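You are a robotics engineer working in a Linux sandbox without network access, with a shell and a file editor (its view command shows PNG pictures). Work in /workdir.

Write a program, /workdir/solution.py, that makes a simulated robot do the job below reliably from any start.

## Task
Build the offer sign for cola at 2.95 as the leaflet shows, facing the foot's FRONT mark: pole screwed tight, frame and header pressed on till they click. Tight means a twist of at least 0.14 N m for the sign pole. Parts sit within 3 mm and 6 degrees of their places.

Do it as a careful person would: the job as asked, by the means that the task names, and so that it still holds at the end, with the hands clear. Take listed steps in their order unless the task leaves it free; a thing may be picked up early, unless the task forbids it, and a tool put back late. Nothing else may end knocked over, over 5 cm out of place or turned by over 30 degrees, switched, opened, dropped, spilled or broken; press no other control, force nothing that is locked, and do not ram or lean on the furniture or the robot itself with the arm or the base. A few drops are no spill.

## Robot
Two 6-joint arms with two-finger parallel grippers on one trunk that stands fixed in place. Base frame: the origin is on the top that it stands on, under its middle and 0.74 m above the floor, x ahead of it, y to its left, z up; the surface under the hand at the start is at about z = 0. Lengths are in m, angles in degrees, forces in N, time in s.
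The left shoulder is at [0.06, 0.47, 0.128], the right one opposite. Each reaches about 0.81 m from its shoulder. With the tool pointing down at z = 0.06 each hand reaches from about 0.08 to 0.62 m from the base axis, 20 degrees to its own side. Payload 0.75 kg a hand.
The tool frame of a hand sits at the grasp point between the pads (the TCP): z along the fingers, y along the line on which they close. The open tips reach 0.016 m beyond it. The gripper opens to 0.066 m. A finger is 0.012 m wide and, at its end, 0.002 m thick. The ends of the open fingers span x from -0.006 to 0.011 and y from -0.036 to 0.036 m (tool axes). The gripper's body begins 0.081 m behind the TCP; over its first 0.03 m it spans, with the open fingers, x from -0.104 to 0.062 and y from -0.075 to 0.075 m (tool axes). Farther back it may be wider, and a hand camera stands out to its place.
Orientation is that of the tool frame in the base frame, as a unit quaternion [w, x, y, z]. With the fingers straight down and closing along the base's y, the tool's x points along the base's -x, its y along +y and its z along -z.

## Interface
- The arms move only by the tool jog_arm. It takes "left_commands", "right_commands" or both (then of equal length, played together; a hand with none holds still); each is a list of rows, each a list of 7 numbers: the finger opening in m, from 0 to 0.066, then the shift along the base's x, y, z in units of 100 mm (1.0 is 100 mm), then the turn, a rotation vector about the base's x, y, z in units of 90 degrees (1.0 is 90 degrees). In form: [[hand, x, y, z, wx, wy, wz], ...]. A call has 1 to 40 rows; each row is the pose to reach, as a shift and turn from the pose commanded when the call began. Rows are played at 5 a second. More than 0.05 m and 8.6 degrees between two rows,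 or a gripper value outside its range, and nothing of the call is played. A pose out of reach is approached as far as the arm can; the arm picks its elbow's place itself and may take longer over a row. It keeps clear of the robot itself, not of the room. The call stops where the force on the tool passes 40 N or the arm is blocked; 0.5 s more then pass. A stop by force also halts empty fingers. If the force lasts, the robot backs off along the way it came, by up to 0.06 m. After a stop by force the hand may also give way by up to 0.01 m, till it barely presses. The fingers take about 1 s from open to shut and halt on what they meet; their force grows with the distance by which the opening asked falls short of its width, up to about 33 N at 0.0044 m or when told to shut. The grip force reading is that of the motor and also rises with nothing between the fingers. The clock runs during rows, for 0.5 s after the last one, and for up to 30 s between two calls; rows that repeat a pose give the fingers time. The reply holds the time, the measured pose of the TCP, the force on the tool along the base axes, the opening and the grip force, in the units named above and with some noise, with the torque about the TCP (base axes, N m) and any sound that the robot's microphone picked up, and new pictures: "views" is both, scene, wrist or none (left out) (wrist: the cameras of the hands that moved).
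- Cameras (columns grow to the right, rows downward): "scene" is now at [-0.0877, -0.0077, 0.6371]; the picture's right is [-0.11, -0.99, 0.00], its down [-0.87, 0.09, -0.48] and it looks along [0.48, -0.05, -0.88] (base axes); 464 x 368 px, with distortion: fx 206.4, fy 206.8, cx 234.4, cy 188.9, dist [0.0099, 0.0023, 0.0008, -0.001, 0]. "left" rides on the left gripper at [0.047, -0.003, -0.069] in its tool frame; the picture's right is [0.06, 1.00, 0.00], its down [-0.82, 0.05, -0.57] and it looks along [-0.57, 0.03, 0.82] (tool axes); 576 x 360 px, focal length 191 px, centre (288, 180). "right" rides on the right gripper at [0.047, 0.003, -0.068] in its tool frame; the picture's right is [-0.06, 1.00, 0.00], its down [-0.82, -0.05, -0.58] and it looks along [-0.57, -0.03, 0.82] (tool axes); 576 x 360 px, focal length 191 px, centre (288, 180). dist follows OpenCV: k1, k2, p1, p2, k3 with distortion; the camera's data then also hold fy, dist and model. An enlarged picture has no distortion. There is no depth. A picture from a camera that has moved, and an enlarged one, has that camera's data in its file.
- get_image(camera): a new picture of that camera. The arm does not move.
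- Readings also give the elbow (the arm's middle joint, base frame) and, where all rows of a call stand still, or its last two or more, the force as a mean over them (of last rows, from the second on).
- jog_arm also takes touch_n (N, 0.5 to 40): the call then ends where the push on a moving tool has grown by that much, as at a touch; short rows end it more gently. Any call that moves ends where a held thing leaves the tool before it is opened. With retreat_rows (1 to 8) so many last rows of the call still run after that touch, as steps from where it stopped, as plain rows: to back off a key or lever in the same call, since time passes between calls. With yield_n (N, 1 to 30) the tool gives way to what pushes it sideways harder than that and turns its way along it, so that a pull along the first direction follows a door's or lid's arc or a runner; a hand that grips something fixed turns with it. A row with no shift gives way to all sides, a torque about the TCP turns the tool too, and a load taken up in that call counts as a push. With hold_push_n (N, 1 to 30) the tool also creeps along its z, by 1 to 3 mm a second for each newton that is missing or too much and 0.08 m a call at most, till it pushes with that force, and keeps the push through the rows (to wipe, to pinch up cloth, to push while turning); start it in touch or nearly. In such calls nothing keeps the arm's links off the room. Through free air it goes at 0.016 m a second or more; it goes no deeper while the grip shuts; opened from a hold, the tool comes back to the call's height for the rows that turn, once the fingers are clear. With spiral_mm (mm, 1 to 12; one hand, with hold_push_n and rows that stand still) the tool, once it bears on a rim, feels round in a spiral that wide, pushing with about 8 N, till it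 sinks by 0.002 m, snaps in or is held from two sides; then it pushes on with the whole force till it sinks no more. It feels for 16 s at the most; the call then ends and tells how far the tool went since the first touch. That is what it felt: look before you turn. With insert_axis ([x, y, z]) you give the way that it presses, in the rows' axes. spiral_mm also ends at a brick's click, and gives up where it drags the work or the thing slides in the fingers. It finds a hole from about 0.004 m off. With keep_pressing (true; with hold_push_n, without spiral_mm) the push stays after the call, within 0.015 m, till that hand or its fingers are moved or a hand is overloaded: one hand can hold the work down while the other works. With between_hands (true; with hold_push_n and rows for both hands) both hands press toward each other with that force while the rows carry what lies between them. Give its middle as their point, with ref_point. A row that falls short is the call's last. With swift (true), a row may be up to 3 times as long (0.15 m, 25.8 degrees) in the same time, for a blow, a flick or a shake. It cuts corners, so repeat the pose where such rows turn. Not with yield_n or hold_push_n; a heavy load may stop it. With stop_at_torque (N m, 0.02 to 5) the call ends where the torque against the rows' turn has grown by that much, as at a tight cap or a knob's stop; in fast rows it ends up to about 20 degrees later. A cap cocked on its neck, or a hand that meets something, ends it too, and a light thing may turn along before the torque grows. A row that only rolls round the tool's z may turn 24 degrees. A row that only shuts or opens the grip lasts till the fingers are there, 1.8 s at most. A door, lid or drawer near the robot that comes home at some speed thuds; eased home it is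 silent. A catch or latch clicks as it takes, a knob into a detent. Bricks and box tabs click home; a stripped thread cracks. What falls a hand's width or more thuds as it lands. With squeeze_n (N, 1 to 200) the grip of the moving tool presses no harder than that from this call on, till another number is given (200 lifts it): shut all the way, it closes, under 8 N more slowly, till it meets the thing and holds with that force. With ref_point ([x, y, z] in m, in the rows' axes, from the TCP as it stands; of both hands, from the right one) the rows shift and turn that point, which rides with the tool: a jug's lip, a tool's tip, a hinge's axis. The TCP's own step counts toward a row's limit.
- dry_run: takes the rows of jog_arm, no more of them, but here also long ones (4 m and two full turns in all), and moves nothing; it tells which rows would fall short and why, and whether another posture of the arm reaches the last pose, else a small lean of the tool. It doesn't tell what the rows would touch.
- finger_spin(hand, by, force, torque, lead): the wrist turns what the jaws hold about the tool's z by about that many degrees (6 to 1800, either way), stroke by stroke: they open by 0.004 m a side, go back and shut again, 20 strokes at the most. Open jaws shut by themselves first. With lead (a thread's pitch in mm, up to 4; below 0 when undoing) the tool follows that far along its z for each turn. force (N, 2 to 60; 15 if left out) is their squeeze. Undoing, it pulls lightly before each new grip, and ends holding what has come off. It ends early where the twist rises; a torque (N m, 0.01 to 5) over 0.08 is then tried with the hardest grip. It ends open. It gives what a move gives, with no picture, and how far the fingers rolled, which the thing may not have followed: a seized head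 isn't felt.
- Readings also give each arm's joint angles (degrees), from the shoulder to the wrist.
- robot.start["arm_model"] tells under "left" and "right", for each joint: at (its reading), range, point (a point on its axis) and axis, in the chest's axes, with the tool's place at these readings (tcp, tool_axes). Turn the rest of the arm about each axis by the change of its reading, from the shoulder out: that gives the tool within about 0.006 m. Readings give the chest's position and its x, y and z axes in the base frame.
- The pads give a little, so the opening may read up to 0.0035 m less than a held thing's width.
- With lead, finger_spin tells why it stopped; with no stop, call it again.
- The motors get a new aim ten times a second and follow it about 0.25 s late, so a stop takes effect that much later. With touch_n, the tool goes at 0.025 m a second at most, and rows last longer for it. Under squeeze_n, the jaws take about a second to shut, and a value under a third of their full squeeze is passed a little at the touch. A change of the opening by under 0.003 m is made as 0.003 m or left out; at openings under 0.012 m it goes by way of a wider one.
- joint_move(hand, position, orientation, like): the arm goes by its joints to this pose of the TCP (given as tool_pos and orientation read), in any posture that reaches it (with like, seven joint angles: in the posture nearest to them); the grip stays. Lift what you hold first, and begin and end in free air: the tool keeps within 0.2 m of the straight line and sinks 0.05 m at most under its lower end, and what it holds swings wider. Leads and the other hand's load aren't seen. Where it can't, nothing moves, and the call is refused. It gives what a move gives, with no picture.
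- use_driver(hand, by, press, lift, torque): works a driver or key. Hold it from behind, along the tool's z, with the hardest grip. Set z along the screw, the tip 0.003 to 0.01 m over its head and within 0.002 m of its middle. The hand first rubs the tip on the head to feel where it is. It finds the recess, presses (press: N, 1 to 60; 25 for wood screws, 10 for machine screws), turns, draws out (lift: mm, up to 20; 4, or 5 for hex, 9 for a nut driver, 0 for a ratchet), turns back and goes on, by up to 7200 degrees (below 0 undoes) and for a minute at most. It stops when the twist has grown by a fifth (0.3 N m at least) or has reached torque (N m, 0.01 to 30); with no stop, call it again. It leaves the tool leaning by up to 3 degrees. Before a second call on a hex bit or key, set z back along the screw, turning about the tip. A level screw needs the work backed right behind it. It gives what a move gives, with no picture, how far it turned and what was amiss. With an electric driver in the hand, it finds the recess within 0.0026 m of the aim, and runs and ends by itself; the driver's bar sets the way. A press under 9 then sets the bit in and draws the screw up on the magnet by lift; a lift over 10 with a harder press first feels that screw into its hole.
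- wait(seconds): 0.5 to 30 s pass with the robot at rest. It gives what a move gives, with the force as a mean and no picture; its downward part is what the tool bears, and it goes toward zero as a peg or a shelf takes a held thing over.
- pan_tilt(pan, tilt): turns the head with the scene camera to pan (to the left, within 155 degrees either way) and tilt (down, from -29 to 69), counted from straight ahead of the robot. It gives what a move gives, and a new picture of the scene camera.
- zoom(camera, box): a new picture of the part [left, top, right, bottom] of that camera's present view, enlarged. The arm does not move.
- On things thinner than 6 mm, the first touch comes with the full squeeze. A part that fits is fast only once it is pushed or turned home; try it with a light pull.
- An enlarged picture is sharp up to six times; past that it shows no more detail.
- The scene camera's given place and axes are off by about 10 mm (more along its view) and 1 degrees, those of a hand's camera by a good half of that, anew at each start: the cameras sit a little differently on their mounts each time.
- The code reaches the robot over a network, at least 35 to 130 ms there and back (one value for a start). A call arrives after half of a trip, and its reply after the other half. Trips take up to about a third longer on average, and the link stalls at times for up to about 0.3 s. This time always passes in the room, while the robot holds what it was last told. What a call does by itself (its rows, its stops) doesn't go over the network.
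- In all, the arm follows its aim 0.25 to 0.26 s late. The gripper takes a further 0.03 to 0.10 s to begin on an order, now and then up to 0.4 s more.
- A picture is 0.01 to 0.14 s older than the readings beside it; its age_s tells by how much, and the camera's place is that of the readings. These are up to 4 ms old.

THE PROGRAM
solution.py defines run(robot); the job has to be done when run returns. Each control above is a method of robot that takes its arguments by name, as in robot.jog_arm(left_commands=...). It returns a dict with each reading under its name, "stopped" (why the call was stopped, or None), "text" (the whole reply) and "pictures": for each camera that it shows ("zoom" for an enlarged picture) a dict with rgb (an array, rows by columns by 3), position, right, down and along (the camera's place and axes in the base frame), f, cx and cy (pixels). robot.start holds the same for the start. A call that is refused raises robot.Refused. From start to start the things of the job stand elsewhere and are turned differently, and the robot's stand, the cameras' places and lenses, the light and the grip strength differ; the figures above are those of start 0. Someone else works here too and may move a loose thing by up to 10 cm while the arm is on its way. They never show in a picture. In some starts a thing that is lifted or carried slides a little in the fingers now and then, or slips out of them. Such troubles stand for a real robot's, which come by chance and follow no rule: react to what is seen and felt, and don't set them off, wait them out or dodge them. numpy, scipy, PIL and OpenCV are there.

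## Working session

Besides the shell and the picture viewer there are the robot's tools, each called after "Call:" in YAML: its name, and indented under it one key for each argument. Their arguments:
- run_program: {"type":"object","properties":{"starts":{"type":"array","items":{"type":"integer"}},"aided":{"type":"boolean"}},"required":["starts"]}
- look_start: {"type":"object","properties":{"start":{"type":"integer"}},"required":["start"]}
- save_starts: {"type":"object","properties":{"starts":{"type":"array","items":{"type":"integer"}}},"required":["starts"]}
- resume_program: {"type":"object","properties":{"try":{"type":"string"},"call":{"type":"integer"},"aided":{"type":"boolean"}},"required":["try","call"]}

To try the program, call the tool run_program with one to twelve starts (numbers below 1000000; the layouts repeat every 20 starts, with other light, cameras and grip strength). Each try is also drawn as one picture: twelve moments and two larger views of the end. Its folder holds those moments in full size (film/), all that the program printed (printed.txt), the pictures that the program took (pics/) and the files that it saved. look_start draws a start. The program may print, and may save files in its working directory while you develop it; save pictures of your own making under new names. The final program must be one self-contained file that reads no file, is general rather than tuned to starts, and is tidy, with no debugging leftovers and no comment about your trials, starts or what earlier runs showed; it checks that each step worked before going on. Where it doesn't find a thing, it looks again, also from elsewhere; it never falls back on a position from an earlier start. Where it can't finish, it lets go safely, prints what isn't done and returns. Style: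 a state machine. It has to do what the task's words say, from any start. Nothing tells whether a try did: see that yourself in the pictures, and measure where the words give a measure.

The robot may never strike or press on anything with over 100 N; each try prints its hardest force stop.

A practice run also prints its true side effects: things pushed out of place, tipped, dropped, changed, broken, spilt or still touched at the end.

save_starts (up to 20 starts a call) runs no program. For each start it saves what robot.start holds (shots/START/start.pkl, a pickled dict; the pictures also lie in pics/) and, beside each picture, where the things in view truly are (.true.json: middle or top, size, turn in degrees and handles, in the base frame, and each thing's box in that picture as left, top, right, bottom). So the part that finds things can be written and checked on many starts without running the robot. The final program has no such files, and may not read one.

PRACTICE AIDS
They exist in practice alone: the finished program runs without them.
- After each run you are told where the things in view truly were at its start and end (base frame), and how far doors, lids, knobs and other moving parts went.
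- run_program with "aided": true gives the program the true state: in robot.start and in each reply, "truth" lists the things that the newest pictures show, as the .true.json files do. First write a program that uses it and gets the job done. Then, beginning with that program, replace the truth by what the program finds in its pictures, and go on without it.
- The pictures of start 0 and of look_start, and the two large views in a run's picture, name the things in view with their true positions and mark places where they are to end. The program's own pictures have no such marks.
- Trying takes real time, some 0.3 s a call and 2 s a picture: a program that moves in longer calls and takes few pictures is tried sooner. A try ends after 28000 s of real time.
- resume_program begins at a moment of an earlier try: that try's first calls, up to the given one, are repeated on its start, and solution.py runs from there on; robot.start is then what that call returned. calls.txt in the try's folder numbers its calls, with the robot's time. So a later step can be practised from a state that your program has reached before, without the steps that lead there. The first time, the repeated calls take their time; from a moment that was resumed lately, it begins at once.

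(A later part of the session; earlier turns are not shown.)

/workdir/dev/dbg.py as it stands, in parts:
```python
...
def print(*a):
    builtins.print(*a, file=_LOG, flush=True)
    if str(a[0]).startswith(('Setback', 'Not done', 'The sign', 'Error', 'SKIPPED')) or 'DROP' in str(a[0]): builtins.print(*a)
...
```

```bash
cd /workdir && cmp solution.py dev/final_C.py && cmp solution.py runs/065_start419/solution.py && echo same-file; python3 - <<'EOF'
import numpy as np
D={410:[(.169,-.028,57),(.137,-.077,57),(.167,-.032,57),(.191,.005,57),(.211,.037,56),(.169,-.028,57),(.169,-.028,56)],
411:[(.322,-.023,-115),(.347,.031,-115),(.323,-.018,-115),(.305,-.058,-115),(.288,-.093,-115),(.322,-.023,-115),(.322,-.023,-115)],
412:[(.181,-.011,-36),(.133,.025,-36),(.177,-.008,-35),(.213,-.033,-36),(.244,-.056,-36),(.181,-.011,-36),(.181,-.011,-36)],
413:[(.26,.008,-65),(.234,.062,-65),(.257,.013,-65),(.277,-.027,-65),(.293,-.062,-65),(.26,.008,-65),(.26,.008,-65)],
414:[(.215,.03,-169),(.273,.041,-169),(.22,.031,-169),(.176,.023,-169),(.139,.015,-169),(.215,.03,-169),(.215,.03,-169)],
415:[(.208,.037,67),(.184,-.018,66),(.206,.033,66),(.224,.073,67),(.239,.108,67),(.208,.037,67),(.208,.037,66)],
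416:[(.19,.058,170),(.249,.047,170),(.194,.057,170),(.151,.064,170),(.113,.071,170),(.19,.058,170),(.19,.058,170)],
417:[(.263,-.15,-12),(.204,-.138,-12),(.258,-.149,-12),(.301,-.159,-12),(.338,-.166,-12),(.263,-.15,-12),(.263,-.15,-12)],
418:[(.155,.071,-106),(.171,.129,-106),(.156,.076,-106),(.144,.034,-106),(.133,-.003,-106),(.155,.071,-106),(.155,.071,-107)],
419:[(.314,-.012,15),(.256,-.027,14),(.308,-.013,14),(.351,-.003,14),(.389,.008,14),(.314,-.012,14),(.314,-.012,14)]}
X=[-60.3,-5.1,39.1,77.3,0,0]
for s,(f,*p) in D.items():
    a=np.radians(f[2]); u=np.array([np.cos(a),np.sin(a)])
    print(s,'worst mm %.1f'%max(np.linalg.norm(1e3*(np.array(q[:2])-f[:2])-x*u) for q,x in zip(p,X)),'worst deg',max(abs(q[2]-f[2]) for q in p))
EOF
```

```text
same-file
410 worst mm 1.8 worst deg 1
411 worst mm 1.3 worst deg 0
412 worst mm 1.0 worst deg 1
413 worst mm 0.9 worst deg 0
414 worst mm 1.3 worst deg 0
415 worst mm 0.8 worst deg 1
416 worst mm 1.0 worst deg 0
417 worst mm 0.9 worst deg 0
418 worst mm 0.8 worst deg 1
419 worst mm 1.4 worst deg 1
```

View /workdir/runs/065_start414/film.png

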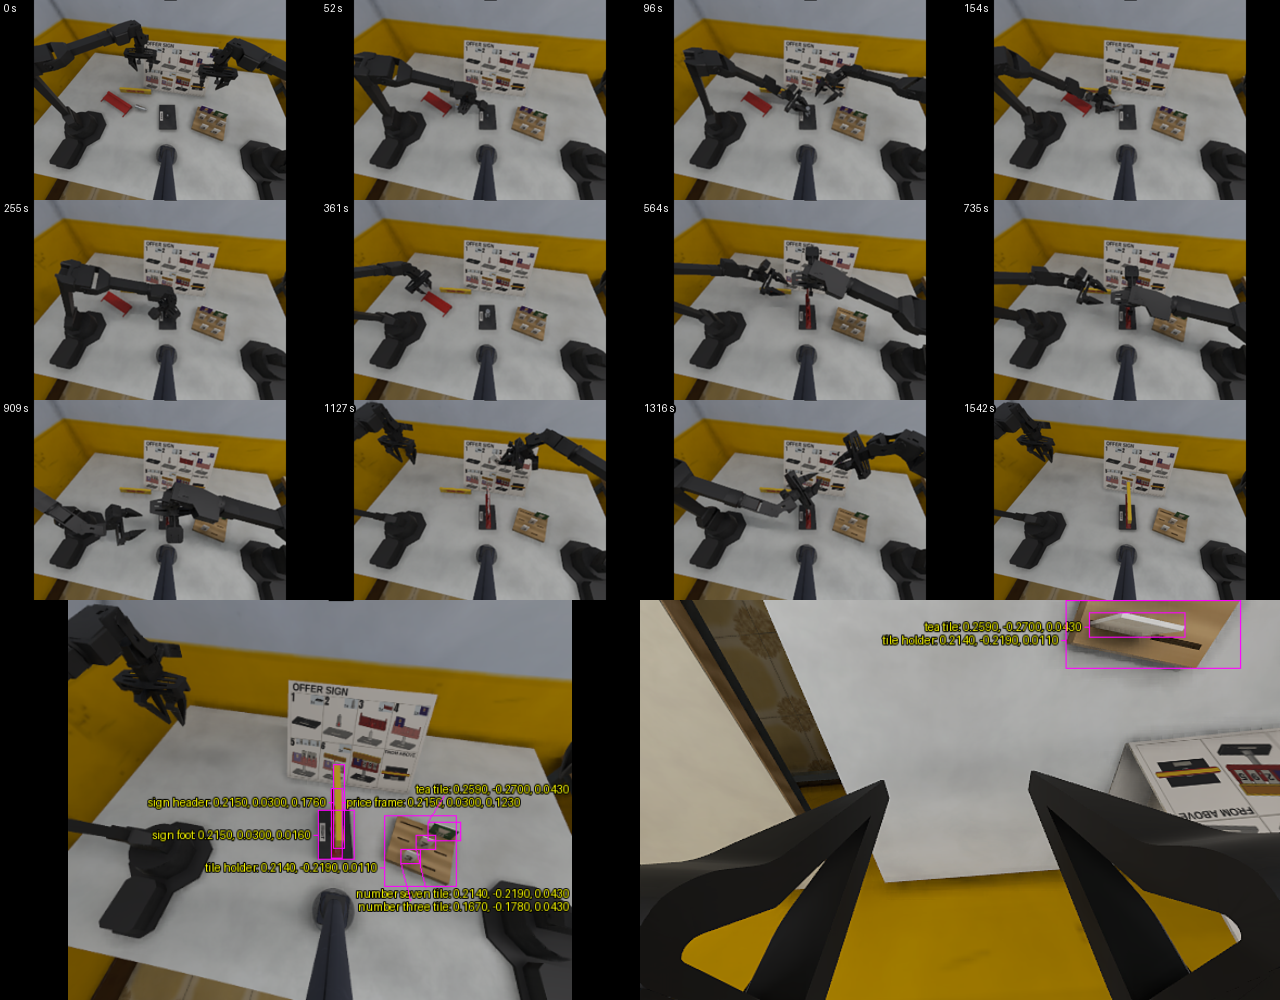

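View /workdir/runs/065_start416/film.png

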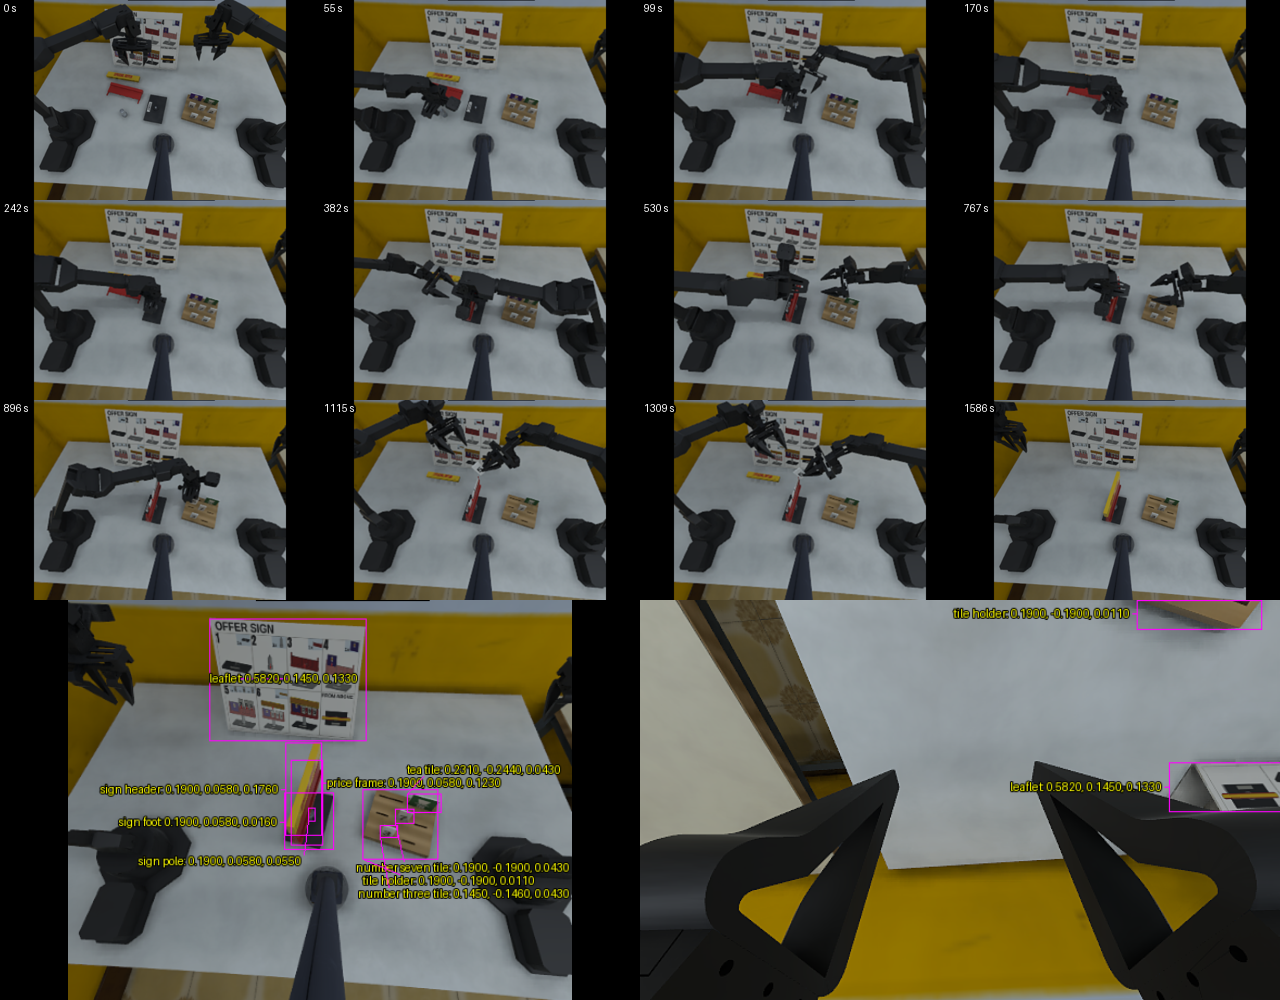

